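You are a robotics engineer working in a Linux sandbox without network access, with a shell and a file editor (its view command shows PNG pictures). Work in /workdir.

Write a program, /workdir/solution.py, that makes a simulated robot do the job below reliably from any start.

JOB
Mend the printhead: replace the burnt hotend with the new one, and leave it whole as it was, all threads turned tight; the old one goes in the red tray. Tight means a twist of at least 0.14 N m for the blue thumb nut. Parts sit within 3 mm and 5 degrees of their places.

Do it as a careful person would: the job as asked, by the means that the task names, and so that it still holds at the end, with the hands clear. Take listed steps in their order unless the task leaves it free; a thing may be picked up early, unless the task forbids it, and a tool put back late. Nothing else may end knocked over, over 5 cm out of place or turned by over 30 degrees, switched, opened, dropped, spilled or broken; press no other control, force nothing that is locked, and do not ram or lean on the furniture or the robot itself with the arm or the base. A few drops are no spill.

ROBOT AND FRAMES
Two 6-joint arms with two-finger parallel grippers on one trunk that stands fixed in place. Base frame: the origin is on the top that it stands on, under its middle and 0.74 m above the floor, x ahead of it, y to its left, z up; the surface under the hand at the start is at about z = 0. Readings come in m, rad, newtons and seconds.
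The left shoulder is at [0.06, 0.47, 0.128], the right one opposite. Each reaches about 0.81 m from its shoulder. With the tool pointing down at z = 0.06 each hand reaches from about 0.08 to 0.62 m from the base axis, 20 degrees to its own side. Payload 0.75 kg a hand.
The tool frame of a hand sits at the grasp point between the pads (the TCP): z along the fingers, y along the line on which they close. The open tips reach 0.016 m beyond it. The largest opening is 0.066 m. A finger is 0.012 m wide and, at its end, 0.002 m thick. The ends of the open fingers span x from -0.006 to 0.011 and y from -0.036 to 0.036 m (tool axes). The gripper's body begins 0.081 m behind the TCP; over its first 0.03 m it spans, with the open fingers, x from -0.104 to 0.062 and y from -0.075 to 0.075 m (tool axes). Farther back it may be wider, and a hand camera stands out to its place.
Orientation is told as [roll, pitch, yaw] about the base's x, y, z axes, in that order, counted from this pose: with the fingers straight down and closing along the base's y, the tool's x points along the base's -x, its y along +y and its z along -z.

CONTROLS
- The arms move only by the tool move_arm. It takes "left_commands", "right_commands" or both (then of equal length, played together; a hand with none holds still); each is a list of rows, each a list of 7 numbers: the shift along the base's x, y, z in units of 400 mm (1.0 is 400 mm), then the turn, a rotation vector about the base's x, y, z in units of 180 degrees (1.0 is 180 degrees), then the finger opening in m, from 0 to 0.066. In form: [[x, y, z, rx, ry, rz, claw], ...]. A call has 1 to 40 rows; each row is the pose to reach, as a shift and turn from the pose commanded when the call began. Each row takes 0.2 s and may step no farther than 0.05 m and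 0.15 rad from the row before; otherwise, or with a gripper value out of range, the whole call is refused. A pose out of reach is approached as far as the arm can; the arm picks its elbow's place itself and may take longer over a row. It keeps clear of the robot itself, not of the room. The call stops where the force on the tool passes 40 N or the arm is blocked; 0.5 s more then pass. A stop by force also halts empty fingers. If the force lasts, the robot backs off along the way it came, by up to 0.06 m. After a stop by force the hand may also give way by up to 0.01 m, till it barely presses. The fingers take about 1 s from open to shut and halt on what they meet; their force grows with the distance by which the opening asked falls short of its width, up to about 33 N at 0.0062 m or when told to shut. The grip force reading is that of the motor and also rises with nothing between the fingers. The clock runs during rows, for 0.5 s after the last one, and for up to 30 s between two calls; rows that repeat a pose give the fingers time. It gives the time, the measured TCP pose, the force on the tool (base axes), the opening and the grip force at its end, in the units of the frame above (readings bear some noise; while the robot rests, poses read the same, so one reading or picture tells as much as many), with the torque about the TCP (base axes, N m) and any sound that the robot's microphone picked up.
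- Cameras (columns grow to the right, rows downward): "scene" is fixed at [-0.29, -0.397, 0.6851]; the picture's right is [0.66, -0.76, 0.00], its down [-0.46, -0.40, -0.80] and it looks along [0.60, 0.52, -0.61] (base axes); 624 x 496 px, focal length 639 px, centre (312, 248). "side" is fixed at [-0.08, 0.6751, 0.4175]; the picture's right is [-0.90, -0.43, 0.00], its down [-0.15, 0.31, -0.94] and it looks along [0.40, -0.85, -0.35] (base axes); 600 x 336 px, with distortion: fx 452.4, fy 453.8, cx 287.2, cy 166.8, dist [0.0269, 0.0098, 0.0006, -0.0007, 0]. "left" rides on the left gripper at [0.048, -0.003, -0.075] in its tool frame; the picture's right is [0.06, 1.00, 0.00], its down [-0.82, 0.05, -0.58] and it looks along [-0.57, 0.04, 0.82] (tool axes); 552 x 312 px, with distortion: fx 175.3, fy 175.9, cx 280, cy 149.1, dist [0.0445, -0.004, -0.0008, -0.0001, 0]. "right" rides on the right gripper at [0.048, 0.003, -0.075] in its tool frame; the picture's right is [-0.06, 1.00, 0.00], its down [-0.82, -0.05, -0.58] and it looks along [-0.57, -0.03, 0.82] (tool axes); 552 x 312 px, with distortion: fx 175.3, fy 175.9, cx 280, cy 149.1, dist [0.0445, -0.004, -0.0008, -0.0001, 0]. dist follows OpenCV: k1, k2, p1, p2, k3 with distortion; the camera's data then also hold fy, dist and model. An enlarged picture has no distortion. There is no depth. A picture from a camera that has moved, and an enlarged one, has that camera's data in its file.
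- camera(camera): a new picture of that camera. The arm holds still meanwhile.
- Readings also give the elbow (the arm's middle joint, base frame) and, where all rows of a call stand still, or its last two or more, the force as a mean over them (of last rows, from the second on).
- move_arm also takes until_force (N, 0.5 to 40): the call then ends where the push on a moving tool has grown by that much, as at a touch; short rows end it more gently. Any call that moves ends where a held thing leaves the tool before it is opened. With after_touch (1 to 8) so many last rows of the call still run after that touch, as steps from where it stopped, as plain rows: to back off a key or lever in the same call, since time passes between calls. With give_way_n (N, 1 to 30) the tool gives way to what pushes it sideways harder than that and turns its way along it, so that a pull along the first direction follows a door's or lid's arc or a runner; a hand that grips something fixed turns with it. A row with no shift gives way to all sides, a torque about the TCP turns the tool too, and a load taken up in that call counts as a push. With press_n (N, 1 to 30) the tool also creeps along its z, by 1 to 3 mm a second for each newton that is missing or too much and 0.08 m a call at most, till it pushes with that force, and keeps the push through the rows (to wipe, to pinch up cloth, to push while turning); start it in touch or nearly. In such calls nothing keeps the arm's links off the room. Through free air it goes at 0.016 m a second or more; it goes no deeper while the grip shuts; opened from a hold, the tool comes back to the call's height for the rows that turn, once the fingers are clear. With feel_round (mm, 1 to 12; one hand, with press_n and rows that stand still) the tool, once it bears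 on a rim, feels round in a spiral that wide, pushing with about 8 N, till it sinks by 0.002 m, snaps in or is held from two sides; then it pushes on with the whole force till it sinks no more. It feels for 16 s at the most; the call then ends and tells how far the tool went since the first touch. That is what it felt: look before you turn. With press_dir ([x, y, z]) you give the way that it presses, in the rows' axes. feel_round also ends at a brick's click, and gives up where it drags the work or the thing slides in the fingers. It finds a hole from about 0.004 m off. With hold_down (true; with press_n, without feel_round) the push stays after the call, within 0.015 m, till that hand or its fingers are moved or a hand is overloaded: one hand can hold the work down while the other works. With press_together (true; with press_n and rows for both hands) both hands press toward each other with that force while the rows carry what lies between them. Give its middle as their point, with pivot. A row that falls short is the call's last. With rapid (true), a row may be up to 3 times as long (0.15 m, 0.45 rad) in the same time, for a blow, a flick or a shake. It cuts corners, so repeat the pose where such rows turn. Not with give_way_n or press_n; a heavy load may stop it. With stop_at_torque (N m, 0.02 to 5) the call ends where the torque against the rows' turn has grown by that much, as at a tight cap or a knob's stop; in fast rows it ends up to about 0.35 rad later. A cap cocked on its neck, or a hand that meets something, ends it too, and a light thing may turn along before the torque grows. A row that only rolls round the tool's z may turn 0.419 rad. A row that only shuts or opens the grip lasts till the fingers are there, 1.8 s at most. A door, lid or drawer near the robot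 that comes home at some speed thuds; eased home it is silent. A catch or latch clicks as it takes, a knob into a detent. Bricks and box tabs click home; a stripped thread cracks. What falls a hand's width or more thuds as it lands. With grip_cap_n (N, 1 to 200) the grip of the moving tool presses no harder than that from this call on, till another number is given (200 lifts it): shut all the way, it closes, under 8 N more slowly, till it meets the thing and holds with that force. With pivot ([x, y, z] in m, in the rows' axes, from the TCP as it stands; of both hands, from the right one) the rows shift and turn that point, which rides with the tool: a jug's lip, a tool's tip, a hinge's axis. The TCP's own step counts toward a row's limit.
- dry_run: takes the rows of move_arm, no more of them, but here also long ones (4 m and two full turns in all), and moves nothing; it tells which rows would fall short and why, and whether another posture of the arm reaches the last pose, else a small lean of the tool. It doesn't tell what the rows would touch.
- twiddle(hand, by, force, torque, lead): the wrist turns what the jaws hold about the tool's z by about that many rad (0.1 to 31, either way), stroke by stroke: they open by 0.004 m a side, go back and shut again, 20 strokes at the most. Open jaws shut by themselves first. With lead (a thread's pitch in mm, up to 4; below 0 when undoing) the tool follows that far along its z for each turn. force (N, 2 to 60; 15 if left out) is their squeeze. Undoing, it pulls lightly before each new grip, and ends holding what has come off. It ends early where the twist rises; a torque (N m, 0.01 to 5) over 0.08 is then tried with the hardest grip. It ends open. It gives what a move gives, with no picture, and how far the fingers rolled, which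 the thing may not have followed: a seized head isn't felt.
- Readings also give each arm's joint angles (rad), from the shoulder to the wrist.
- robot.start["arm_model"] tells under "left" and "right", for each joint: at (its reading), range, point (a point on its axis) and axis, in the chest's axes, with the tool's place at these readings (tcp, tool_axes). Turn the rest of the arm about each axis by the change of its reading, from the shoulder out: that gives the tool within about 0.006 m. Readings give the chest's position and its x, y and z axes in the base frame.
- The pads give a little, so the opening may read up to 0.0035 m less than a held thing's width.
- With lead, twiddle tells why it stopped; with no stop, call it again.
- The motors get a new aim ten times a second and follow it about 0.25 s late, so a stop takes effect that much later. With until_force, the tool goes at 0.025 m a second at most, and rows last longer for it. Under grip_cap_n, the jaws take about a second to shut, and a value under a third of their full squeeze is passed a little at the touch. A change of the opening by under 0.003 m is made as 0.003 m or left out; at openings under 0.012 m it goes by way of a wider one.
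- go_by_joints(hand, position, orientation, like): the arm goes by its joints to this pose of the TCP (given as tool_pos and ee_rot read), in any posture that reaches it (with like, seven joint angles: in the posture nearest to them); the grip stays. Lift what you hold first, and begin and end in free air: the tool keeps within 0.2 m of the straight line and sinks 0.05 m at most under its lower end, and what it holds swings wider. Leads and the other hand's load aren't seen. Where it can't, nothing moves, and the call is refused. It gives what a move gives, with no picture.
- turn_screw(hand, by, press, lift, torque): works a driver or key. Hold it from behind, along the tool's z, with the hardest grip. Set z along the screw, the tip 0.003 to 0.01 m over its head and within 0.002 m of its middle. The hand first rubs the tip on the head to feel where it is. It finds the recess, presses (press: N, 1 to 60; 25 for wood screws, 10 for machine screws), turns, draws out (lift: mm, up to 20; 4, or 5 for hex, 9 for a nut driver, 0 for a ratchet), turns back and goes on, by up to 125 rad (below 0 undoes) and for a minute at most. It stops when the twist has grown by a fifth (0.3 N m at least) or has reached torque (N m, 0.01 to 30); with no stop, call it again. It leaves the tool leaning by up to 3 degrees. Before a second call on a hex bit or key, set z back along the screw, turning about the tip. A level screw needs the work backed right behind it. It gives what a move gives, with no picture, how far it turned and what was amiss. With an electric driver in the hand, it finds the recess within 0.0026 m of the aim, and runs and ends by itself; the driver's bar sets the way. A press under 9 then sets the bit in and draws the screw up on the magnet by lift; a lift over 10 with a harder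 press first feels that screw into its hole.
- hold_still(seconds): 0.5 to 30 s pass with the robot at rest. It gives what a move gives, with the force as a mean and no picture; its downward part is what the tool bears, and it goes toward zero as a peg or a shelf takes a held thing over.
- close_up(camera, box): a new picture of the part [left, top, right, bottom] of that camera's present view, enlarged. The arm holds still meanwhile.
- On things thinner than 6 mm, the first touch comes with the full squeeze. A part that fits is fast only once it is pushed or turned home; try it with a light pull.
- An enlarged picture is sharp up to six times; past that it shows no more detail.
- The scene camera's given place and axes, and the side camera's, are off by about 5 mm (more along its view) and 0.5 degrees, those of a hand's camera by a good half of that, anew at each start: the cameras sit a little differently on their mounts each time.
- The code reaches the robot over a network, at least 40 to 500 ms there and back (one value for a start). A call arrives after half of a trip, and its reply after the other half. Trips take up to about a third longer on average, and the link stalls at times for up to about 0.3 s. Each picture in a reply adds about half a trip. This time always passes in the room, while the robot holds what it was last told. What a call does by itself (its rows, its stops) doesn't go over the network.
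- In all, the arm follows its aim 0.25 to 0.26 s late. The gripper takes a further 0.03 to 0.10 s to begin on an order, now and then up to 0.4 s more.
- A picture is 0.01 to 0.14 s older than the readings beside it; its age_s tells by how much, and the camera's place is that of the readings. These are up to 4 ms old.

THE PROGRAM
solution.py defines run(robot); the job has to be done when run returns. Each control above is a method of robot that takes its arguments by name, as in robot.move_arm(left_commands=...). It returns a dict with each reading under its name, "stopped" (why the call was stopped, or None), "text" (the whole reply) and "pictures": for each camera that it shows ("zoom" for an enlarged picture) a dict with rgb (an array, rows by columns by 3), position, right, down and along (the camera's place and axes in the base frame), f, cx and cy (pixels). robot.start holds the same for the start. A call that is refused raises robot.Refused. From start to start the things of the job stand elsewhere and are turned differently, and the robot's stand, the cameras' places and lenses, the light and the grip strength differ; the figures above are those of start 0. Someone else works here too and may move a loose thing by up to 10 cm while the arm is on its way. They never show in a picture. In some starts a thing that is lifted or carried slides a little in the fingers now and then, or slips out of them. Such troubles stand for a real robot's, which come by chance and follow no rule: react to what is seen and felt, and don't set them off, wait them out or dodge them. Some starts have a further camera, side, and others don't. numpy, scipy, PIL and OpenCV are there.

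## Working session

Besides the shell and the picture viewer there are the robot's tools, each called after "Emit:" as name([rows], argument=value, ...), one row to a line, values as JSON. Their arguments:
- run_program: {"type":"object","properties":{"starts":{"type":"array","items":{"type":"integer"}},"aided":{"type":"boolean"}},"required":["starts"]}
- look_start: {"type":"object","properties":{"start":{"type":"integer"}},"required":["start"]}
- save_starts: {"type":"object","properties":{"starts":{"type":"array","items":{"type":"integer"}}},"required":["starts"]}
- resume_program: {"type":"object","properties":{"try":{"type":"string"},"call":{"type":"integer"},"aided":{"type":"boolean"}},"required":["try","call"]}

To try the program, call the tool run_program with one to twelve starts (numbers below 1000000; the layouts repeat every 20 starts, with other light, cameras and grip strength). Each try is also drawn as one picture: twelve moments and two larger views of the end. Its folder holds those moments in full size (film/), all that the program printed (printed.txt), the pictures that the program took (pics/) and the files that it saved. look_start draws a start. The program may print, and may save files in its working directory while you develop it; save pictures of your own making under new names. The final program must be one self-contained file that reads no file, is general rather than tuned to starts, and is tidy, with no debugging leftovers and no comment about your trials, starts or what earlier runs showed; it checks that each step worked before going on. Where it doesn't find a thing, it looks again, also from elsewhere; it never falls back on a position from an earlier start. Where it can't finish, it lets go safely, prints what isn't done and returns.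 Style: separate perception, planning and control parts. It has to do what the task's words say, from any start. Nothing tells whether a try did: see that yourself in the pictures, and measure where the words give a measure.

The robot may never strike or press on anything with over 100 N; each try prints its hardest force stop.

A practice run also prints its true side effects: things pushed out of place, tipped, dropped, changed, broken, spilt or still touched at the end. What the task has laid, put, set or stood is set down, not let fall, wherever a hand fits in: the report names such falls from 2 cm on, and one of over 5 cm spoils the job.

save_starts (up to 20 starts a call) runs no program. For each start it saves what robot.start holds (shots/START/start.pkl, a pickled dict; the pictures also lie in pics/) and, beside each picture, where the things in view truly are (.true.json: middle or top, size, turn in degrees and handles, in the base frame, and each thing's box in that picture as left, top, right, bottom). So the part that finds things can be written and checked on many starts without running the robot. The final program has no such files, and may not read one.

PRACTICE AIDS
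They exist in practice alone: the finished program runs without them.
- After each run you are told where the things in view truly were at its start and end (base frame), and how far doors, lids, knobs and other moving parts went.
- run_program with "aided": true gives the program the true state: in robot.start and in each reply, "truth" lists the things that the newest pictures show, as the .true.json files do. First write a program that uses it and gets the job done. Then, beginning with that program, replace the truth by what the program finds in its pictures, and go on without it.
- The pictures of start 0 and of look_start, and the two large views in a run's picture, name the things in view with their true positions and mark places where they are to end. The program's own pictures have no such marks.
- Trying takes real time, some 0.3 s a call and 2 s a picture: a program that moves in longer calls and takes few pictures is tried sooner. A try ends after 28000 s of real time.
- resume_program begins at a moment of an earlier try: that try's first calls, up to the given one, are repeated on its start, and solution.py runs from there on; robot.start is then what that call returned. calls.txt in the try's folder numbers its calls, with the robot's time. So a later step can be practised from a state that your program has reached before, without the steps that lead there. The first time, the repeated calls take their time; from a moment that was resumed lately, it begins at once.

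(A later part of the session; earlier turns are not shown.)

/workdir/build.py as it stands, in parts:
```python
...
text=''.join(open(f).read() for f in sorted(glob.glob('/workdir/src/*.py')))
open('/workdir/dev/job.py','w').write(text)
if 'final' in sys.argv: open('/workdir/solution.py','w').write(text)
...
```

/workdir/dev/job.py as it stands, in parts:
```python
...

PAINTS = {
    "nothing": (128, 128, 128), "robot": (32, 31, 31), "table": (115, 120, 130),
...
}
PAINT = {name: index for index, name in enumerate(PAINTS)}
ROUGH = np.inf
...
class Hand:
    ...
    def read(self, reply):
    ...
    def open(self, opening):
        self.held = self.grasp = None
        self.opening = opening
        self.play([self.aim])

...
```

```bash
cd /workdir; cat src/60_plan.py src/70_hand.py
```

```text
# ======================================================================================
# Planning: which hand takes a part how, where it goes, and the way there
# ======================================================================================

Stance = namedtuple("Stance", "cost frame")
Transfer = namedtuple("Transfer", "cost hand tool opening width", defaults=[None] * 4)

CRUISING_HEIGHT = 0.135
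GREATEST_LEAN = 70 * DEG
FLATTEST_VIEW = 86 * DEG
JOINT_MARGINS = np.array([0.05, 0.15, 0.15, 0.15, 0.15, 0.15])
YAWS = np.arange(0, 360, 30) * DEG

# Ways for open fingers to come round a part: a cost, the room that each leaves, and the angle
# by which they turn the part as they close. Only a round part on its side is taken askew.
Approach = namedtuple("Approach", "cost room skew")
JAW_ROOM = 7 * MM
STRAIGHT = [Approach(0, JAW_ROOM, 0), Approach(1, 4 * MM, 0)]
ASKEW = [Approach(skew / 6, JAW_ROOM + 0.3 * skew * MM, s * skew * DEG) for skew in (15, 30) for s in BOTH]


def opening_for(width, room=JAW_ROOM):
    return min(width + 2 * room, FULL_OPENING)


class Planner:
    """A place is a pair: what it costs, and a pose of the part."""

    def __init__(self, bench, hands, scene_eye):
        self.bench, self.hands, self.scene_eye = bench, hands, scene_eye
        self.failed = []

    @staticmethod
    def _awkwardness(hand, tool, grace=0):
        """The cost of a lean and of a flat view from the hand's camera."""
        lean, view = np.arccos(np.clip([-tool[2, 2], -tool[2, :3] @ hand.mount[:3, 2]], -1, 1))
        if max(lean - GREATEST_LEAN, view - FLATTEST_VIEW) > grace * 10 * DEG:
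            return np.inf
        return (lean / (45 * DEG)) ** 2 + 0.5 * (view / (45 * DEG)) ** 2

    @staticmethod
    def strain(hand, tool, grace=0):
        """The cost of a posture near the arm's limits, from the tool's pose up to the way out."""
        chain, cost = hand.chain, 0.0
        for rise in (0, max(CRUISING_HEIGHT + 0.04 - tool[2, 3], 0.05)):
            joints = chain.posture(shifted(tool, Z * rise))
            if joints is None:
                return np.inf
            points = chain.lay_out(joints)[1]
            stretch = np.linalg.norm(points[4] - points[1]) / chain.span
            margin = (chain.margins(joints - hand.offsets) / JOINT_MARGINS).min()
            if stretch > 0.975 + 0.008 * grace or margin < 1 - 0.4 * grace or joints[4] < 0.35 - 0.07 * grace:
                return np.inf
            cost += (max(stretch - 0.8, 0) / 0.15) ** 2 + max(0.8 - joints[4], 0) + 0.2 * max(3 - margin, 0)
            cost += 0.02 * abs(joints[5])
        return cost

    def room(self, hand, joints, openings, ignored):
        """How much more room the arm has than it needs."""
        fingers, gripper, forearm, _, pedestal = hand.shape(joints, openings)
        things = [body for body in self.bench.bodies if body not in ignored]
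        clutter = Body("clutter", CLUTTER_ROOM, self.bench.board.pose)
        robot = [self.bench.trunk, pedestal, *hand.partner.shape(hand.partner.parking)]
        return min(gap([fingers], things) - 1.5 * MM, gap([gripper, forearm], [*things, clutter]) - 8 * MM,
                   gap([fingers, gripper, forearm], robot) - 22 * MM)

    def _hindrance(self, hand, part, frame, tool, openings, grace):
        """The cost of a tight spot, of an arm that hides the part, and of a pose that has failed before."""
        joints = hand.chain.posture(tool)
        room = self.room(hand, joints, openings, [part])
        if room < -3 * MM * grace:
            return np.inf
        unseen = hidden(part.at(frame).skin[::8], self.scene_eye, hand.shape(joints, openings[:1])).mean()
        failures = sum(within(tool, other, slack(15, 20)) for other in self.failed)
        return 2 * max(1 - room / (7 * MM), 0) ** 2 + 0.8 * unseen + 2 * failures

    def stance(self, hand, part, hold, openings, places, ceiling=np.inf, grace=0):
        """The best of the places for a hand that holds the part so and moves between the openings.

        With a grace of 1, it may go a little nearer to all limits than a plan may.
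        """
        options = []
        for bias, place in places:
            for frame in part.alike(place):
                tool = frame @ inverse(hold)
                options.append((bias + self._awkwardness(hand, tool, grace), frame, tool))
        best = Stance(ceiling, None)
        for cost, frame, tool in sorted(options, key=lambda option: option[0]):
            if cost >= best.cost:
                break
            cost += self.strain(hand, tool, grace)
            if cost < best.cost:
                cost += self._hindrance(hand, part, frame, tool, openings, grace)
                best = min(best, Stance(cost, frame), key=lambda stance: stance.cost)
        return best if best.frame is not None else Stance(np.inf, None)

    def place_for_load(self, hand, places):
        """The best pose among the places for what a hand holds, or None."""
        openings = hand.width, opening_for(hand.width)
        frames = (self.stance(hand, hand.held, hand.grasp, openings, places, grace=grace).frame for grace in (0, 1))
        return next((frame for frame in frames if frame is not None), None)

    def transfer(self, part, origin, places, in_line=False, approaches=STRAIGHT, puts=None, grace=0):
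        """The best way to take a part at origin so that it can be put at one of the places.

        in_line asks for the part's axis along the tool's. puts keeps the costs of putting,
        for further calls with the same places.
        """
        puts, options = {} if puts is None else puts, []
        ends = [[(bias, frame) for bias, place in end for frame in part.alike(place)[:2]] for end in ([(0, origin)], places)]
        for hand, hold in itertools.product(self.hands, [hold for hold in part.holds if not (in_line and hold.pitch)]):
            unhold = inverse(hold.pose)
            take, put = (min((bias + self._awkwardness(hand, frame @ unhold, grace) for bias, frame in end),
                             default=np.inf) for end in ends)
            options += [(take + put + hold.grip.cost + approach.cost, hand, hold, approach)
                        for approach in approaches if part.lies_round(origin) or not approach.skew]
        best = Transfer(np.inf)
        for floor, hand, hold, approach in sorted(options, key=lambda option: option[0]):
            if floor >= best.cost:
                break
            grip, way = hold.grip, (hand, hold)
            shut, opening = grip.width - 2 * MM, opening_for(grip.width, approach.room)
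            start = [(grip.cost + approach.cost, turned_about(origin, (origin @ grip.frame)[:3, 3], Z * approach.skew))]
            take = self.stance(hand, part, hold.pose, (shut, opening), start, best.cost - puts.get(way, 0), grace)
            if take.frame is not None:
                if way not in puts:
                    puts[way] = self.stance(hand, part, hold.pose, (shut, opening_for(grip.width)), places).cost
                if take.cost + puts[way] < best.cost:
                    best = Transfer(take.cost + puts[way], hand, take.frame @ inverse(hold.pose), opening, grip.width)
        return best

    def free_places(self, part, rest, most=8, apart=0.06):
        """Places for a part to lie in that way, on the board or before it and clear of all else.

        The best are near, in sight, and away from the robot's foot, the board's far edge and the new hotend.
        """
        bench, board = self.bench, self.bench.board
        rotations = [board.pose[:3, :3] @ turn(Z * yaw) @ rest for yaw in (YAWS[:1] if part.stands_round(rest) else YAWS)]
        others = [body for body in bench.bodies if body not in (part, board, bench.table)]
        blocking = [*others, Body("fittings", [*BOARD[1:], *BOARD_EDGES], board.pose)]
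        grid = np.array(list(itertools.product(np.arange(BOARD_X[0] - 90, BOARD_X[1], 12), np.arange(*BOARD_Y, 12), [0])))
        points = carry(board.pose, grid * MM - Z * BOARD_THICKNESS * (grid[:, :1] < BOARD_X[0]))
        costs = np.linalg.norm((points - 0.3 * part.position - 0.7 * bench.stand.position)[:, :2], axis=1) / 0.15
        costs += np.maximum(0.17 - points[:, 0], 0) / 0.03 + np.maximum(grid[:, 0] - 70, 0) / 30
        costs += 2 * hidden(points, self.scene_eye, others)
        if bench.new in bench.loose and part is not bench.new:
            costs += 2 * np.maximum(1 - np.linalg.norm(points - bench.new.position, axis=1) / 0.15, 0)
        spots = [spot for cost, point in zip(costs, points)
                 if all(body.distance([point + Z * 4 * MM]) > 0.02 for body in blocking)
                 for spot in ((cost, point, 0.022), (cost + 1, point, 0.012))]
        chosen, grounds = [], []
        for cost, ground, room in sorted(spots, key=lambda spot: spot[0]):
            if len(grounds) < most and all(np.linalg.norm(ground - other) > apart for other in grounds):
                frames = [part.resting(rotation, ground) for rotation in rotations]
                free = [(cost, frame) for frame in frames if gap([part.at(frame)], blocking) > room]
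                chosen, grounds = chosen + free, grounds + [ground] * bool(free)
        return chosen

    def tray_places(self, part):
        floor = self.bench.tray.position + Z * TRAY_FLOOR
        return [(0, part.resting(turn(Z * yaw) @ LYING, floor)) for yaw in YAWS]

    def stopovers(self, part, goals, in_line):
        """Choice after choice of places where a part can be laid to be taken anew, the best first.

        For each of its rests come the places from which it goes on to a goal or to a handier rest,
        then any others. Last come places for it as it is turned now.
        """
        for rest in part.kind.rests:
            places, puts = self.free_places(part, rest, most=80, apart=0.03), {}
            for first in range(0, len(places), 80):
                yield [(cost + 2 * self.transfer(part, frame, goals, in_line, STRAIGHT[:1], puts).cost, frame)
                       for cost, frame in places[first:first + 80]]
            yield places
            goals, in_line = self.free_places(part, rest), False
        yield self.free_places(part, part.pose[:3, :3], most=16)

    def lookouts(self, hand, near):
        """Poses from which the hand's camera sees its half of the bench, first what is near a point."""
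        spots = lattice(0.24, 0.03) + X * 0.19 + hand.outward * 0.2 + Z * 0.02
        sights = []
        for shift, yaw in itertools.product(lattice(0.12, 0.12), YAWS):
            tool = pose(X * 0.24 + hand.outward * 0.19 + Z * 0.23 + shift, turn(Z * yaw) @ FINGERS_DOWN)
            if self.strain(hand, tool) < np.inf and self._passes(hand, hand.chain.posture(tool)):
                camera = tool @ hand.mount
                right, down, along = carry(inverse(camera), spots).T
                above_fingers = (np.abs(right) < 0.9 * along) & (np.abs(down + 0.5 * along) < 0.25 * along)
                sights.append((tool, above_fingers & ~hidden(spots, camera[:3, 3], self.bench.bodies)))
        worth = np.exp(-np.linalg.norm(spots - near, axis=1) / 0.15)
        for _ in range(5 if sights else 0):
            tool, seen = max(sights, key=lambda sight: worth @ sight[1])
            worth *= np.where(seen, 0.05, 1)
            yield tool

    def route(self, hand, target):
        """The joints' way to a pose: straight up, across above all things, and straight down."""
        start = hand.joints + hand.offsets
        for height, vias in itertools.product(CRUISING_HEIGHT + np.array([0, 0.04]), ([], [hand.home])):
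            up, over = (shifted(tool, Z * max(height - hand.bottom(tool), 0)) for tool in (hand.tool, target))
            rise, above = hand.chain.line(start, up), hand.chain.posture(over)
            if rise is None or above is None:
                continue
            across = [joints for a, b in zip([rise[-1], *vias], [*vias, above]) for joints in hand.chain.sweep(a, b)]
            descent = hand.chain.line(above, target)
            if descent is not None and all(self._passes(hand, joints) for joints in across[::2]):
                return [*rise, *across, *descent]
        raise Trouble("there is no free way for the arm")

    def _passes(self, hand, joints):
        tool = hand.chain.forward(joints)
        return hand.bottom(tool) > CRUISING_HEIGHT - 0.012 and self.room(hand, joints, (hand.width,), []) > 0


# ======================================================================================
# Control, part 1: one arm
# ======================================================================================

class Hand:
    """One arm with its gripper. Poses given to it and by it are the true ones.

    A joint sags below its aim, and sticks until the aim leads it by a dead band; the sag is
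    learnt from each free move. Its reading is off by an offset that each look measures anew.
    """

    DEAD_BAND = np.array([4.5, 9.5, 5, 1, 1, 3]) * 1e-3
    SCATTER = np.array([1.5, 3, 3.5, 2.5, 3, 3]) * 1e-3

    def __init__(self, robot, side):
        self.robot, self.side, self.partner = robot, side, None
        self.chain = Chain(robot.start, side)
        self.offsets, self.seen_at = np.zeros(6), None
        self.sag = np.array([0, 15, 9, 0, 0, 0]) * 1e-3
        self.held = self.grasp = None
        self.opening, self.idle_torques = FULL_OPENING, []
        self.read(robot.start)
        self.aim, self.aim_known = self.joints.copy(), False
        self.mount, self.calibrated = inverse(self.tool) @ Picture(robot.start["pictures"][side]).read_pose, False
        self.roll_sign = -np.sign(self.chain.axes[5] @ self.chain.tool[:3, 2])
        self.outward = Y * np.sign(self.chain.points[0, 1])
        self.parking, self.home = (self.chain.posture(pose(X * ahead + self.outward * aside + Z * 0.25, FINGERS_DOWN))
                                   for ahead, aside in ((0.36, 0.55), (0.22, 0.15)))

    def read(self, reply):
        side = self.side
        angles = np.array(reply[f"{side}_joint angles"])[Chain.MOVING]
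        tool, jacobian = self.chain.jacobian(angles)
        self.joints = angles + np.linalg.pinv(jacobian[:3]) @ (reply[f"{side}_tool_pos"] - tool[:3, 3])
        self.width = reply[f"{side}_width"]
        self.torque = -tool[:3, 2] @ reply[f"{side}_torque"]
        if self.held:
            self.held.pose = self.tool @ self.grasp

    @property
    def tool(self):
        return self.chain.forward(self.joints + self.offsets)

    @property
    def load(self):
        return [self.held] if self.held else []

    @property
    def holds_in_line(self):
        return angle_between(self.grasp[:3, 2], -Z) < 8 * DEG

    def shape(self, joints=None, openings=()):
        """Fingers, gripper, forearm, upper arm and pedestal, as they are now unless told otherwise."""
        tool, points, _ = self.chain.lay_out(self.joints + self.offsets if joints is None else joints)
        fingers = finger_shape(*np.round(openings or [self.width], 4))
        return [Body("fingers", fingers, tool), Body("gripper", GRIPPER, tool),
                *(Body("arm", ARM_LINK, pose(points[2], swing(Z, points[end] - points[2]))) for end in (4, 1)),
                Body("pedestal", PEDESTAL, pose(points[0] * [1, 1, 0]))]

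    def bottom(self, tool):
        """The height of the lowest point of the hand and its load at that pose."""
        motion = tool @ inverse(self.tool)
        return min(body.at(motion @ body.pose).bottom for body in (*self.shape()[:2], *self.load))

    def doubt(self):
        """How far off the believed pose may be, in mm and degrees."""
        if self.seen_at is None:
            return 12, 3
        moved = np.linalg.norm((self.joints - self.seen_at)[:5])
        return min(1 + 8 * moved, 12), min(0.4 + 2 * moved, 3)

    def correct(self, tool, load_seen):
        """Takes in where a look found the tool, and what it holds."""
        self.offsets = self.chain.solve(tool, self.joints + self.offsets) - self.joints
        self.seen_at = self.joints.copy()
        if self.held:
            if load_seen:
                self.grasp = self.held.squared(inverse(tool) @ self.held.pose, 7 * DEG)
            self.held.pose = tool @ self.grasp

    def take(self, part):
        """Notes that the fingers have closed on a part, and so have brought it to their middle."""
        grasp = part.squared(inverse(self.tool) @ part.pose)
        self.held, self.grasp = part, shifted(grasp, -Y * grasp[1, 3])
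        part.pose = self.tool @ self.grasp

    def order(self, control, **arguments):
        try:
            reply = getattr(self.robot, control)(**arguments)
        except self.robot.Refused as refusal:
            raise Trouble(f"the robot refused a move: {refusal}") from refusal
        self.read(reply)
        self.partner.read(reply)
        return reply

    def play(self, aims, **options):
        """Runs through the aims; raises Trouble if the arm ends early."""
        for first in range(0, len(aims), 40):
            start = self.chain.forward(self.aim)
            steps = [step_between(start, self.chain.forward(aim)) for aim in aims[first:first + 40]]
            rows = [[*map(float, step[:3] / 0.4), *map(float, step[3:] / np.pi), float(self.opening)] for step in steps]
            reply = self.order("move_arm", **{f"{self.side}_commands": rows}, **options)
            self.aim = np.array(aims[first:first + 40][-1])
            if reply["stopped"] or any("out of reach" in key for key in reply):
                for hand in (self, self.partner) if reply["stopped"] else (self,):
                    hand.aim, hand.aim_known = hand.joints.copy(), False
                raise Trouble(f"the arm stopped: {reply['stopped'] or 'out of reach'}")

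    def jump(self, target):
        """Goes through free air by the joints, which also makes the aim known exactly."""
        aim = self.chain.solve(target, self.joints + self.offsets) - self.offsets - self.sag
        command = self.chain.forward(aim)
        angles = Rotation.from_matrix(command[:3, :3] @ FINGERS_DOWN).as_euler("xyz")
        self.order("go_by_joints", hand=self.side, position=command[:3, 3].tolist(), orientation=angles.tolist(),
                   like=np.insert(aim, 2, 0).tolist())
        self.aim, self.aim_known = aim, True

    def follow(self, path, free=True):
        """Leads the joints along a path. A free move is one in which the hand touches nothing."""
        path = np.array([self.joints + self.offsets, *path]) - self.offsets
        ways = np.clip(np.diff(path, axis=0) / 0.0005, -1, 1)
        self.play(path - self.sag + self.DEAD_BAND * np.r_[ways[:1], ways])
        if free and self.aim_known:
            crept = np.abs(self.joints - path[0]) > 0.003
            way = np.where(np.abs(ways[-1]) == 1, ways[-1], np.sign(self.joints - path[0]) * crept)
            self.sag += 0.7 * np.abs(way) * (self.joints - self.aim + self.DEAD_BAND * way - self.sag)

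    def move(self, *targets, stride=0.02, free=True):
        """Goes through the targets in straight lines."""
        path = [self.joints + self.offsets]
        for target in targets:
            line = self.chain.line(path[-1], target, stride)
            if line is None:
                raise Trouble("a pose is out of reach")
            path += line
        self.follow(path[1:], free)

    def steer(self, target, tolerance, tries=8):
        """Closes in on a near target, moving only those joints that are likely to help."""
        for _ in range(tries):
            tool, jacobian = self.chain.jacobian(self.joints + self.offsets)
            error, effect = step_between(tool, target) / tolerance, jacobian / tolerance[:, None]
            if np.abs(error).max() < 1:
                return
            if np.linalg.norm((target - tool)[:3, 3]) > 12 * MM:
                raise Trouble("something is in the hand's way")
            options = []
            for chosen in map(np.array, itertools.product((0, 1), repeat=6)):
                used = effect * chosen
                change = np.linalg.solve(used.T @ used + np.eye(6) / 0.02 ** 2, used.T @ error)
                cost = np.sum((effect @ change - error) ** 2) + np.sum((used * self.SCATTER) ** 2) / 2
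                options.append((cost if chosen.any() else np.inf, change))
            self.follow([self.joints + self.offsets + min(options, key=lambda option: option[0])[1]])

    @property
    def roll(self):
        """The last joint's aim, counted anticlockwise as seen from behind the tool."""
        return self.aim[5] * self.roll_sign

    def roll_to(self, angle, stride=0.4):
        """Turns the tool about what its pads hold, with the three light joints of the wrist."""
        tool, jacobian = self.chain.jacobian(self.aim)
        sway = np.linalg.pinv(tool[:3, :2].T @ jacobian[:3, 3:5])
        pivot = self.grasp[:3, 3] if self.held else PADS
        aims = []
        for roll in np.linspace(self.roll, angle, int(abs(angle - self.roll) / stride) + 2)[1:]:
            back = pivot - turn(Z * (self.roll - roll)) @ pivot
            aims.append(np.r_[self.aim[:3], self.aim[3:5] + sway @ back[:2], roll * self.roll_sign])
        self.play(aims)
        if self.opening > 0 and len(aims) > 2:
            self.idle_torques.append(abs(self.torque))

    @property
    def twist(self):
        """The torque that resists a clockwise roll, less the joint's own friction."""
        return self.torque - np.mean(self.idle_torques)

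    def open(self, opening):
        self.held = self.grasp = None
        self.opening = opening
        self.play([self.aim])

    def shut(self, force):
        self.opening = 0.0
        self.play([self.aim], grip_cap_n=force)
```

```bash
cd /workdir; cat src/80_work.py src/90_job.py
```

```text
# ======================================================================================
# Control, part 2: handling parts
# ======================================================================================

FINE = slack(0.6, 0.8, 1.3)
COARSE = slack(1.5, 1.5, 1.5)
FULL_ROLL = 2.95
HARDEST_GRIP = 200
TIGHT = 0.14
EMPTY = 8 * MM


class Worker:
    """Picks and puts, with a look before and after each contact."""

    def __init__(self, robot):
        self.hands = left, right = Hand(robot, "left"), Hand(robot, "right")
        left.partner, right.partner = right, left
        self.eyes = Eyes(robot, self.hands)
        self.bench = self.planner = None

    def get_ready(self):
        for hand in self.hands:
            hand.jump(hand.chain.forward(hand.parking))
        self.bench = self.eyes.survey()
        self.planner = Planner(self.bench, self.hands, self.eyes.scene_camera[:3, 3])

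    def holder(self, part):
        return next((hand for hand in self.hands if hand.held is part), None)

    # ---- knowing where things are

    def park(self, hand):
        parking = hand.chain.forward(hand.parking)
        if np.linalg.norm((hand.tool - parking)[:3, 3]) > 0.04:
            hand.follow(self.planner.route(hand, parking))
        if not hand.aim_known:
            hand.jump(parking)

    def withdraw(self, hand):
        """Parks an empty hand; one with a load only rises over all things."""
        if not hand.held:
            return self.park(hand)
        hand.move(shifted(hand.tool, Z * max(CRUISING_HEIGHT - hand.bottom(hand.tool), 0)), stride=0.008, free=False)
        if not hand.aim_known:
            hand.jump(hand.tool)

    def knows(self, part):
        return part in self.bench.bodies or self.holder(part) is not None

    def take_stock(self, built_in_too=False):
        """With both hands out of the way, makes sure where each part is."""
        bench = self.bench
        for hand in self.hands:
            self.withdraw(hand)
        for part in bench.loose + bench.built_in * built_in_too:
            if not self.eyes.still_there(part):
                bench.remove(part)
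        for part in bench.parts:
            if not (self.knows(part) or self.seek(part) or part is bench.burnt):
                raise Trouble(f"the {part.name} is not in sight")

    def seek(self, part):
        """Looks for a lost part with the scene camera, then from above with each hand's."""
        if self.eyes.find_seated(part):
            return True
        for _ in range(2):
            if self.eyes.find(part, self.eyes.shoot(self.eyes.scene_view())):
                return True
            for hand in self.hands:
                self.park(hand)
        for hand in sorted(self.hands, key=lambda hand: -hand.outward @ part.position):
            for lookout in self.planner.lookouts(hand, part.position):
                if hand.held or self.knows(part):
                    break
                hand.opening = FULL_OPENING
                self.travel(hand, lookout)
                self.glance(hand)
                self.eyes.find(part, self.eyes.shoot(self.eyes.hand_view(hand)))
            self.park(hand)
        self.eyes.refuted.clear()
        return self.knows(part)

    # ---- moving by sight

    def travel(self, hand, target):
        self.park(hand.partner)
        if not hand.calibrated:
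            self.calibrate(hand)
        hand.follow(self.planner.route(hand, target))

    def calibrate(self, hand):
        """Learns the hand's camera and its joints' offsets from high over the board."""
        opening, hand.opening = hand.opening, 0.045
        over = self.bench.stand.position + hand.outward * 0.13 + [0.03, 0, 0.16]
        hand.follow(self.planner.route(hand, pose(over, FINGERS_DOWN)))
        self.eyes.calibrate(hand)
        self.eyes.look(hand)
        hand.opening = opening

    def glance(self, hand, *part_and_leeway):
        """A look that the work can do without; tells whether all showed as expected."""
        try:
            self.eyes.look(hand, *part_and_leeway)
        except Trouble:
            return False
        return True

    def align(self, hand, target, looks=3):
        """Looks at the held part and steers in turn, till a look finds the hand at target()."""
        for _ in range(looks):
            self.eyes.look(hand, hand.held)
            if within(hand.tool, target(), 1.3 * FINE):
                return
            hand.steer(target(), FINE)

    # ---- taking

    def reach_for(self, hand, part, tool, opening):
        """Brings the open fingers round a part; tool is their pose for it as it is now believed."""
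        planned, pads = part.pose, carry(tool, PADS)
        leeway = BUILT_IN if part in self.bench.built_in else LEANING

        def over(height):
            if angle_between(planned[:3, 2], part.axis) > 30 * DEG:
                raise Trouble(f"the {part.name} does not lie as it seemed to")
            swivelled = turned_about(tool, pads, Z * step_between(planned, part.pose)[5])
            return shifted(swivelled, carry(part.pose @ inverse(planned), pads) - pads + Z * height)

        hand.opening = opening
        self.travel(hand, over(0.045))
        if not self.glance(hand, part, leeway):
            if part in self.bench.loose:
                self.eyes.find_again(hand, part)
            raise Trouble(f"the {part.name} is not where it was expected")
        hand.move(over(0.035), over(0.025), stride=0.008)
        hand.steer(over(0.025), slack(1.2, 1.5, 3))
        hand.move(over(0.005), stride=0.006)
        self.eyes.look(hand, part, leeway)
        hand.steer(over(0), COARSE)

    def grip(self, hand, part, width, force=None):
        opening = hand.opening
        hand.shut(force or part.kind.squeeze)
        if abs(hand.width - width + 1 * MM) > 2.5 * MM:
            hand.open(opening)
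            raise Trouble(f"the fingers did not close on the {part.name}")

    def lift(self, hand, part):
        """Takes up a gripped part and sees how it sits in the fingers."""
        height = part.kind.entries[0] + 0.015 if part in self.bench.built_in else 0.02
        hand.take(part)
        self.bench.remove(part)
        hand.move(shifted(hand.tool, Z * height), stride=0.006, free=False)
        self.eyes.look(hand, part)

    def pick(self, part, places, **how):
        """Takes a part up in a way that suits one of the places; tells the hand, if there is a way."""
        plan = self.planner.transfer(part, part.pose, places, **how)
        if plan.hand:
            try:
                self.reach_for(plan.hand, part, plan.tool, plan.opening)
                self.grip(plan.hand, part, plan.width)
                self.lift(plan.hand, part)
            except Trouble:
                self.planner.failed.append(plan.tool)
                raise
        return plan.hand

    def fetch(self, part, places, in_line=False):
        """Gets a part into a hand so that it can go to one of places(); lays it anew if need be."""
        for attempt in range(6):
            if not self.knows(part):
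                raise Trouble(f"the {part.name} is not in sight")
            hand = self.holder(part) or self.pick(part, places(), in_line=in_line, grace=min(attempt, 1))
            if hand and (hand.holds_in_line or not in_line) and self.planner.place_for_load(hand, places()) is not None:
                return hand
            self.lay_anew(part, places(), in_line)
            self.take_stock()
        raise Trouble(f"the {part.name} can't be taken in a way that suits")

    def lay_anew(self, part, goals=(), in_line=False):
        """Lays a part down in the handiest way that can be reached from how it is now."""
        for places in self.planner.stopovers(part, goals, in_line):
            hand = (self.holder(part) or self.pick(part, places)
                    or self.pick(part, places, approaches=STRAIGHT + ASKEW, grace=1))
            if hand and self.planner.place_for_load(hand, places) is not None:
                return self.set_down(hand, self.bench.board, places)
        raise Trouble(f"neither hand can move the {part.name}")

    # ---- putting

    def bring_over(self, hand, base, places, height):
        """Carries the held part to that height over the best of the places; tells the way down."""
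        part = hand.held
        frame = self.planner.place_for_load(hand, places)
        if frame is None:
            raise Trouble(f"the {part.name} can't be put down as it is held")
        seat, grasp = inverse(base.pose) @ frame, hand.grasp

        def aim(rise):
            if hand.width < EMPTY:
                raise Trouble(f"the {part.name} slipped out")
            if not within(grasp, hand.grasp, slack(5, 10)):
                raise Trouble(f"the {part.name} slid in the fingers")
            return shifted(base.pose @ seat @ inverse(hand.grasp), Z * rise)

        def over(rise):
            twist = step_between(base.pose @ seat, part.pose)[5] if part.stands_round(frame) else 0
            return turned_about(aim(rise), (base.pose @ seat)[:3, 3], Z * twist)

        self.travel(hand, aim(height + 0.022))
        self.glance(hand, part)
        hand.move(over(height + 0.012), over(height), stride=0.006)
        return over

    def release(self, hand, group):
        """Opens the fingers and takes them away upward."""
        group.append(hand.held)
        hand.open(opening_for(hand.width))
        hand.move(shifted(hand.tool, Z * 0.035), stride=0.008)

    def set_down(self, hand, base, places):
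        part = hand.held
        over = self.bring_over(hand, base, places, 0.03)
        if base in self.bench.loose and not self.eyes.still_there(base):
            raise Trouble(f"the {base.name} is not where it was expected")
        for height, stride in ((0.006, 0.006), (-0.002, 0.002)):
            hand.move(over(height), stride=stride, free=height > 0)
            self.glance(hand, part)
        self.release(hand, self.bench.loose)
        self.glance(hand, part, LEANING)

    def put_aside(self, part):
        def places():
            return self.planner.free_places(part, UPRIGHT)

        if part in self.bench.nuts and part in self.bench.built_in:
            self.unscrew(part)
        self.set_down(self.fetch(part, places), self.bench.board, places())

    def scrap(self, part):
        def places():
            return self.planner.tray_places(part)

        self.set_down(self.fetch(part, places), self.bench.tray, places())

    def ease_past(self, hand, over, entry, passed):
        """Lowers the held part past a rim; till passed(), circles it on the rim under a light push."""
        part = hand.held
        for _ in range(3):
            hand.move(over(entry + 3 * MM), stride=0.003, free=False)
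            self.align(hand, lambda: over(entry + 3 * MM))
            for radius in np.array([0, 1.2, 2, 3]) * MM:
                pushed = over(entry - 5 * MM)
                circle = [shifted(pushed, turn(Z * angle) @ X * radius) for angle in YAWS[::2].tolist() * 2 if radius]
                hand.move(*circle, pushed, stride=0.004 if radius else 0.002, free=False)
                self.eyes.look(hand, part)
                if passed():
                    return
        raise Trouble(f"the {part.name} catches on its way in")

    def push_home(self, hand, over):
        """Pushes the held part harder and harder toward its seat, till it is seen there."""
        for push in np.array([3, 5, 8]) * MM:
            hand.move(over(-push), stride=0.002, free=False)
            self.eyes.look(hand, hand.held)
            if self.bench.rise(hand.held) < SEATED:
                return

    def bring_to_seat(self, part, height, in_line=False):
        """Fetches a part to that height over where it meets the printhead; tells the hand and the way down."""
        def seat():
            return [(0, self.bench.seat(part))]

        hand = self.fetch(part, seat, in_line)
        return hand, self.bring_over(hand, self.bench.stand, seat(), part.kind.entries[0] + height)

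    def build_in(self, part):
        hand, over = self.bring_to_seat(part, 0.012)
        self.eyes.look(hand, part)
        for entry in part.kind.entries:
            self.ease_past(hand, over, entry, lambda: self.bench.rise(part) < entry - 2.5 * MM)
        self.push_home(hand, over)
        self.release(hand, self.bench.built_in)
        self.eyes.look(hand, part, BUILT_IN)

    # ---- the thumb nuts

    def centre_on(self, hand, nut):
        """Sets the open fingers round a nut on its stud, whatever the wrist's roll."""
        self.eyes.look(hand, nut, BUILT_IN)
        tool = pose(nut.position, self.bench.stand.pose[:3, :3]) @ inverse(Hold(NUT_GRIP, 0).pose)
        hand.steer(turned_about(tool, nut.position, Z * step_between(tool, hand.tool)[5]), slack(1, 1, 1.3))

    def reach_for_nut(self, nut, roll):
        """Brings the better placed hand round a nut on its stud, with the wrist at that roll."""
        frame = pose(nut.position, self.bench.stand.pose[:3, :3])
        hand, tool = self.planner.transfer(nut, frame, [(0, frame)], in_line=True)[1:3]
        if hand is None:
            raise Trouble("neither hand reaches the thumb nut")
        twist = 0.9 * roll - hand.roll_sign * hand.chain.posture(tool)[5]
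        self.reach_for(hand, nut, turned_about(tool, nut.position, Z * twist), opening_for(NUT_GRIP.width))
        hand.roll_to(roll)
        return hand

    def unscrew(self, nut):
        """Turns a nut off its stud, stroke by stroke, and takes it up."""
        hand = self.reach_for_nut(nut, -FULL_ROLL)
        for _ in range(14):
            self.centre_on(hand, nut)
            height = self.bench.rise(nut)
            self.grip(hand, nut, NUT_GRIP.width)
            hand.roll_to(FULL_ROLL)
            if height > 5 * MM and self.comes_off(hand, nut):
                return self.lift(hand, nut)
            hand.open(opening_for(NUT_GRIP.width))
            hand.roll_to(-FULL_ROLL)
        raise Trouble("the thumb nut does not come off")

    def comes_off(self, hand, nut):
        """Pulls lightly at a gripped nut, and sees whether it follows."""
        self.eyes.look(hand, nut, BUILT_IN)
        before, start = self.bench.rise(nut), hand.tool
        hand.move(shifted(start, Z * 4 * MM), free=False)
        self.eyes.look(hand, nut, BUILT_IN)
        if self.bench.rise(nut) > before + 1.2 * MM:
            return True
        hand.move(start, free=False)
        return False

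    def start_thread(self, nut):
        """Sets a nut on its stud and gives it a first turn under a light push; tells the hand."""
        def on_stud(play):
            return self.bench.off_centre(nut) < play and self.bench.rise(nut) < entry + 0.3 * MM

        (hand, over), entry = self.bring_to_seat(nut, 0.009, in_line=True), nut.kind.entries[0]
        for _ in range(4):
            hand.roll_to(FULL_ROLL)
            self.eyes.look(hand, nut)
            self.ease_past(hand, over, entry, lambda: on_stud(1 * MM))
            hand.roll_to(-FULL_ROLL)
            self.eyes.look(hand, nut)
            if on_stud(1.6 * MM):
                hand.open(opening_for(NUT_GRIP.width))
                self.bench.built_in.append(nut)
                return hand
            hand.move(shifted(hand.tool, Z * 0.012), free=False)
        raise Trouble("the thumb nut does not stay on its stud")

    def screw_on(self, nut):
        """Runs a nut down its stud, till two strokes in a row have found it tight."""
        hand = self.reach_for_nut(nut, FULL_ROLL) if nut in self.bench.built_in else self.start_thread(nut)
        tight_strokes = 0
        for stroke in range(15):
            hand.roll_to(FULL_ROLL)
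            self.centre_on(hand, nut)
            near_seat = self.bench.rise(nut) < 2.2 * MM
            self.grip(hand, nut, NUT_GRIP.width, HARDEST_GRIP if near_seat else nut.kind.squeeze)
            if stroke >= 3 and self.bench.rise(nut) > 5.3 * MM and self.comes_off(hand, nut):
                self.lift(hand, nut)
                raise Trouble("the thumb nut did not take its thread")
            twist = self.wind(hand, 0.12 if tight_strokes else 0.25 if near_seat else 1.5)
            hand.open(opening_for(NUT_GRIP.width))
            tight_strokes = tight_strokes + 1 if near_seat and twist > 1.1 * TIGHT else 0
            if tight_strokes == 2:
                return self.bench.tight.append(nut)
        raise Trouble("the thumb nut does not get tight")

    @staticmethod
    def wind(hand, step):
        """One clockwise stroke in steps, till the twist is ample or the fingers slip; tells the twist."""
        twists = [0]
        for roll in np.linspace(FULL_ROLL, -FULL_ROLL, round(2 * FULL_ROLL / step) + 1)[1:]:
            hand.roll_to(roll)
            twists.append(hand.twist)
            if twists[-1] > 1.6 * TIGHT or min(twists[-1 - round(0.5 / step):]) > 0.75 * TIGHT:
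                break
        return max(twists)

    # ---- getting out of trouble

    def back_off(self, hand):
        """Takes a hand up and away, with its load; one that can't be made out is laid down."""
        if hand.held and hand.width < EMPTY:
            hand.held = None
        if not hand.held and hand.opening == 0:
            hand.open(opening_for(hand.width))
        self.withdraw(hand)
        if hand.held and not self.glance(hand, hand.held):
            self.lay_anew(hand.held)

    def recover(self):
        for hand in self.hands:
            self.back_off(hand)
        self.eyes.resurvey()

    def let_go(self):
        """Sets down what is held, where that can still be done, and takes the hands away."""
        for hand in self.hands:
            with contextlib.suppress(Trouble):
                if hand.held:
                    self.lay_anew(hand.held)
            with contextlib.suppress(Trouble):
                self.back_off(hand)


# ======================================================================================
# The job
# ======================================================================================

Step = namedtuple("Step", "words action part")
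MOST_STEPS = 32


def steps_left(worker):
    """The steps still to take, in their order, as follows from the bench."""
    bench = worker.bench
    in_the_way = [] if bench.seated(bench.new) else [*bench.nuts, bench.cover]
    if not in_the_way and not bench.seated(bench.cover):
        in_the_way = bench.nuts
    steps = [*(Step("take off the {}", worker.put_aside, part) for part in in_the_way if part not in bench.loose),
             *(Step("lay the {} in the tray", worker.scrap, part) for part in [bench.burnt] if not bench.in_tray(part)),
             *(Step("fit the {}", worker.build_in, part) for part in (bench.new, bench.cover) if not bench.seated(part)),
             *(Step("screw a {} tight", worker.screw_on, nut) for nut in bench.nuts if nut not in bench.tight)]
    return sorted(steps, key=lambda step: not worker.knows(step.part))


def work(worker):
    """Takes step after step; tells whether a last look at every part found none left."""
    troubled = False
    for _ in range(MOST_STEPS):
        try:
            if worker.bench is None:
                worker.get_ready()
            elif troubled:
                worker.recover()
            worker.take_stock(built_in_too=troubled or not steps_left(worker))
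            steps, troubled = steps_left(worker), False
            if not steps:
                return True
            steps[0].action(steps[0].part)
        except Trouble as trouble:
            print(f"Trouble: {trouble}.")
            troubled = True
    return False


def run(robot):
    worker = Worker(robot)
    if work(worker):
        print("The hotend is replaced, the cover is on and both nuts are tight.")
    elif worker.bench is None:
        print("Nothing is done: the printhead was not found.")
    else:
        worker.let_go()
        print("Not done:", "; ".join(step.words.format(step.part.name) for step in steps_left(worker)) or "the last check")
```

```bash
cd /workdir; cat dev/ed.py; python3 -m pyflakes dev/job.py 2>&1 | head; awk 'length>120 {print FILENAME": "FNR": "length}' src/*.py; python3 - <<'E'
import ast,re,collections
t=open('/workdir/dev/job.py').read()
tree=ast.parse(t)
names=collections.Counter(re.findall(r'[A-Za-z_]\w*',t))
defs=set()
for n in ast.walk(tree):
    if isinstance(n,(ast.FunctionDef,ast.ClassDef)): defs.add(n.name)
    if isinstance(n,ast.Name) and isinstance(n.ctx,ast.Store): defs.add(n.id)
    if isinstance(n,ast.Attribute) and isinstance(n.ctx,ast.Store): defs.add(n.attr)
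    if isinstance(n,ast.arg): defs.add(n.arg)
print('once:',[d for d in defs if names[d]<2])
# attributes stored but never loaded
st={n.attr for n in ast.walk(tree) if isinstance(n,ast.Attribute) and isinstance(n.ctx,ast.Store)}
ld={n.attr for n in ast.walk(tree) if isinstance(n,ast.Attribute) and isinstance(n.ctx,ast.Load)}
print('attr never read',st-ld)
# unused locals/args
for f in ast.walk(tree):
    if isinstance(f,ast.FunctionDef):
        s={n.id for n in ast.walk(f) if isinstance(n,ast.Name) and isinstance(n.ctx,ast.Store)}|{a.arg for a in f.args.args}
        l={n.id for n in ast.walk(f) if isinstance(n,ast.Name) and isinstance(n.ctx,ast.Load)}
        u=s-l-{'_','self'}
        if u: print(f.name,u)
for p in re.findall(r'"(\w+)": \(',t[t.index('PAINTS = {'):t.index('PAINT = {')]): print(p,t.count('"'+p+'"'),end='; ')
E
grep -h "<wind>" runs/034_*/log.txt | awk '{print $6}' | sort | uniq -c
```

```text
import os; os.chdir('/workdir')
import glob
def P(k): return glob.glob(f'/workdir/src/{k}*.py')[0] if k.isdigit() else k
def sub(k,a,b,n=1):
    path=P(k); s=open(path).read(); assert s.count(a)>=1,(path,a); open(path,'w').write(s.replace(a,b) if n==0 else s.replace(a,b,n))
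def between(k,a,b,new):
    path=P(k); s=open(path).read(); i=s.index(a); j=s.index(b,i) if b else len(s); open(path,'w').write(s[:i]+new+s[j:])
python3.13: No module named pyflakes
src/30_things.py: 55: 125
src/50_bench.py: 250: 121
src/60_plan.py: 112: 125
src/60_plan.py: 140: 122
src/60_plan.py: 143: 122
src/90_job.py: 19: 121
src/90_job.py: 52: 123
once: ['__len__']
attr never read set()
nothing 6; robot 18; table 4; board 8; grey 3; black 5; steel 8; burnt 3; orange 9; blue 4; red 2; tray 4; bore 2; soot 4;       5 0.04
     39 0.05
     53 0.06
     42 0.07
      1 0.08
```

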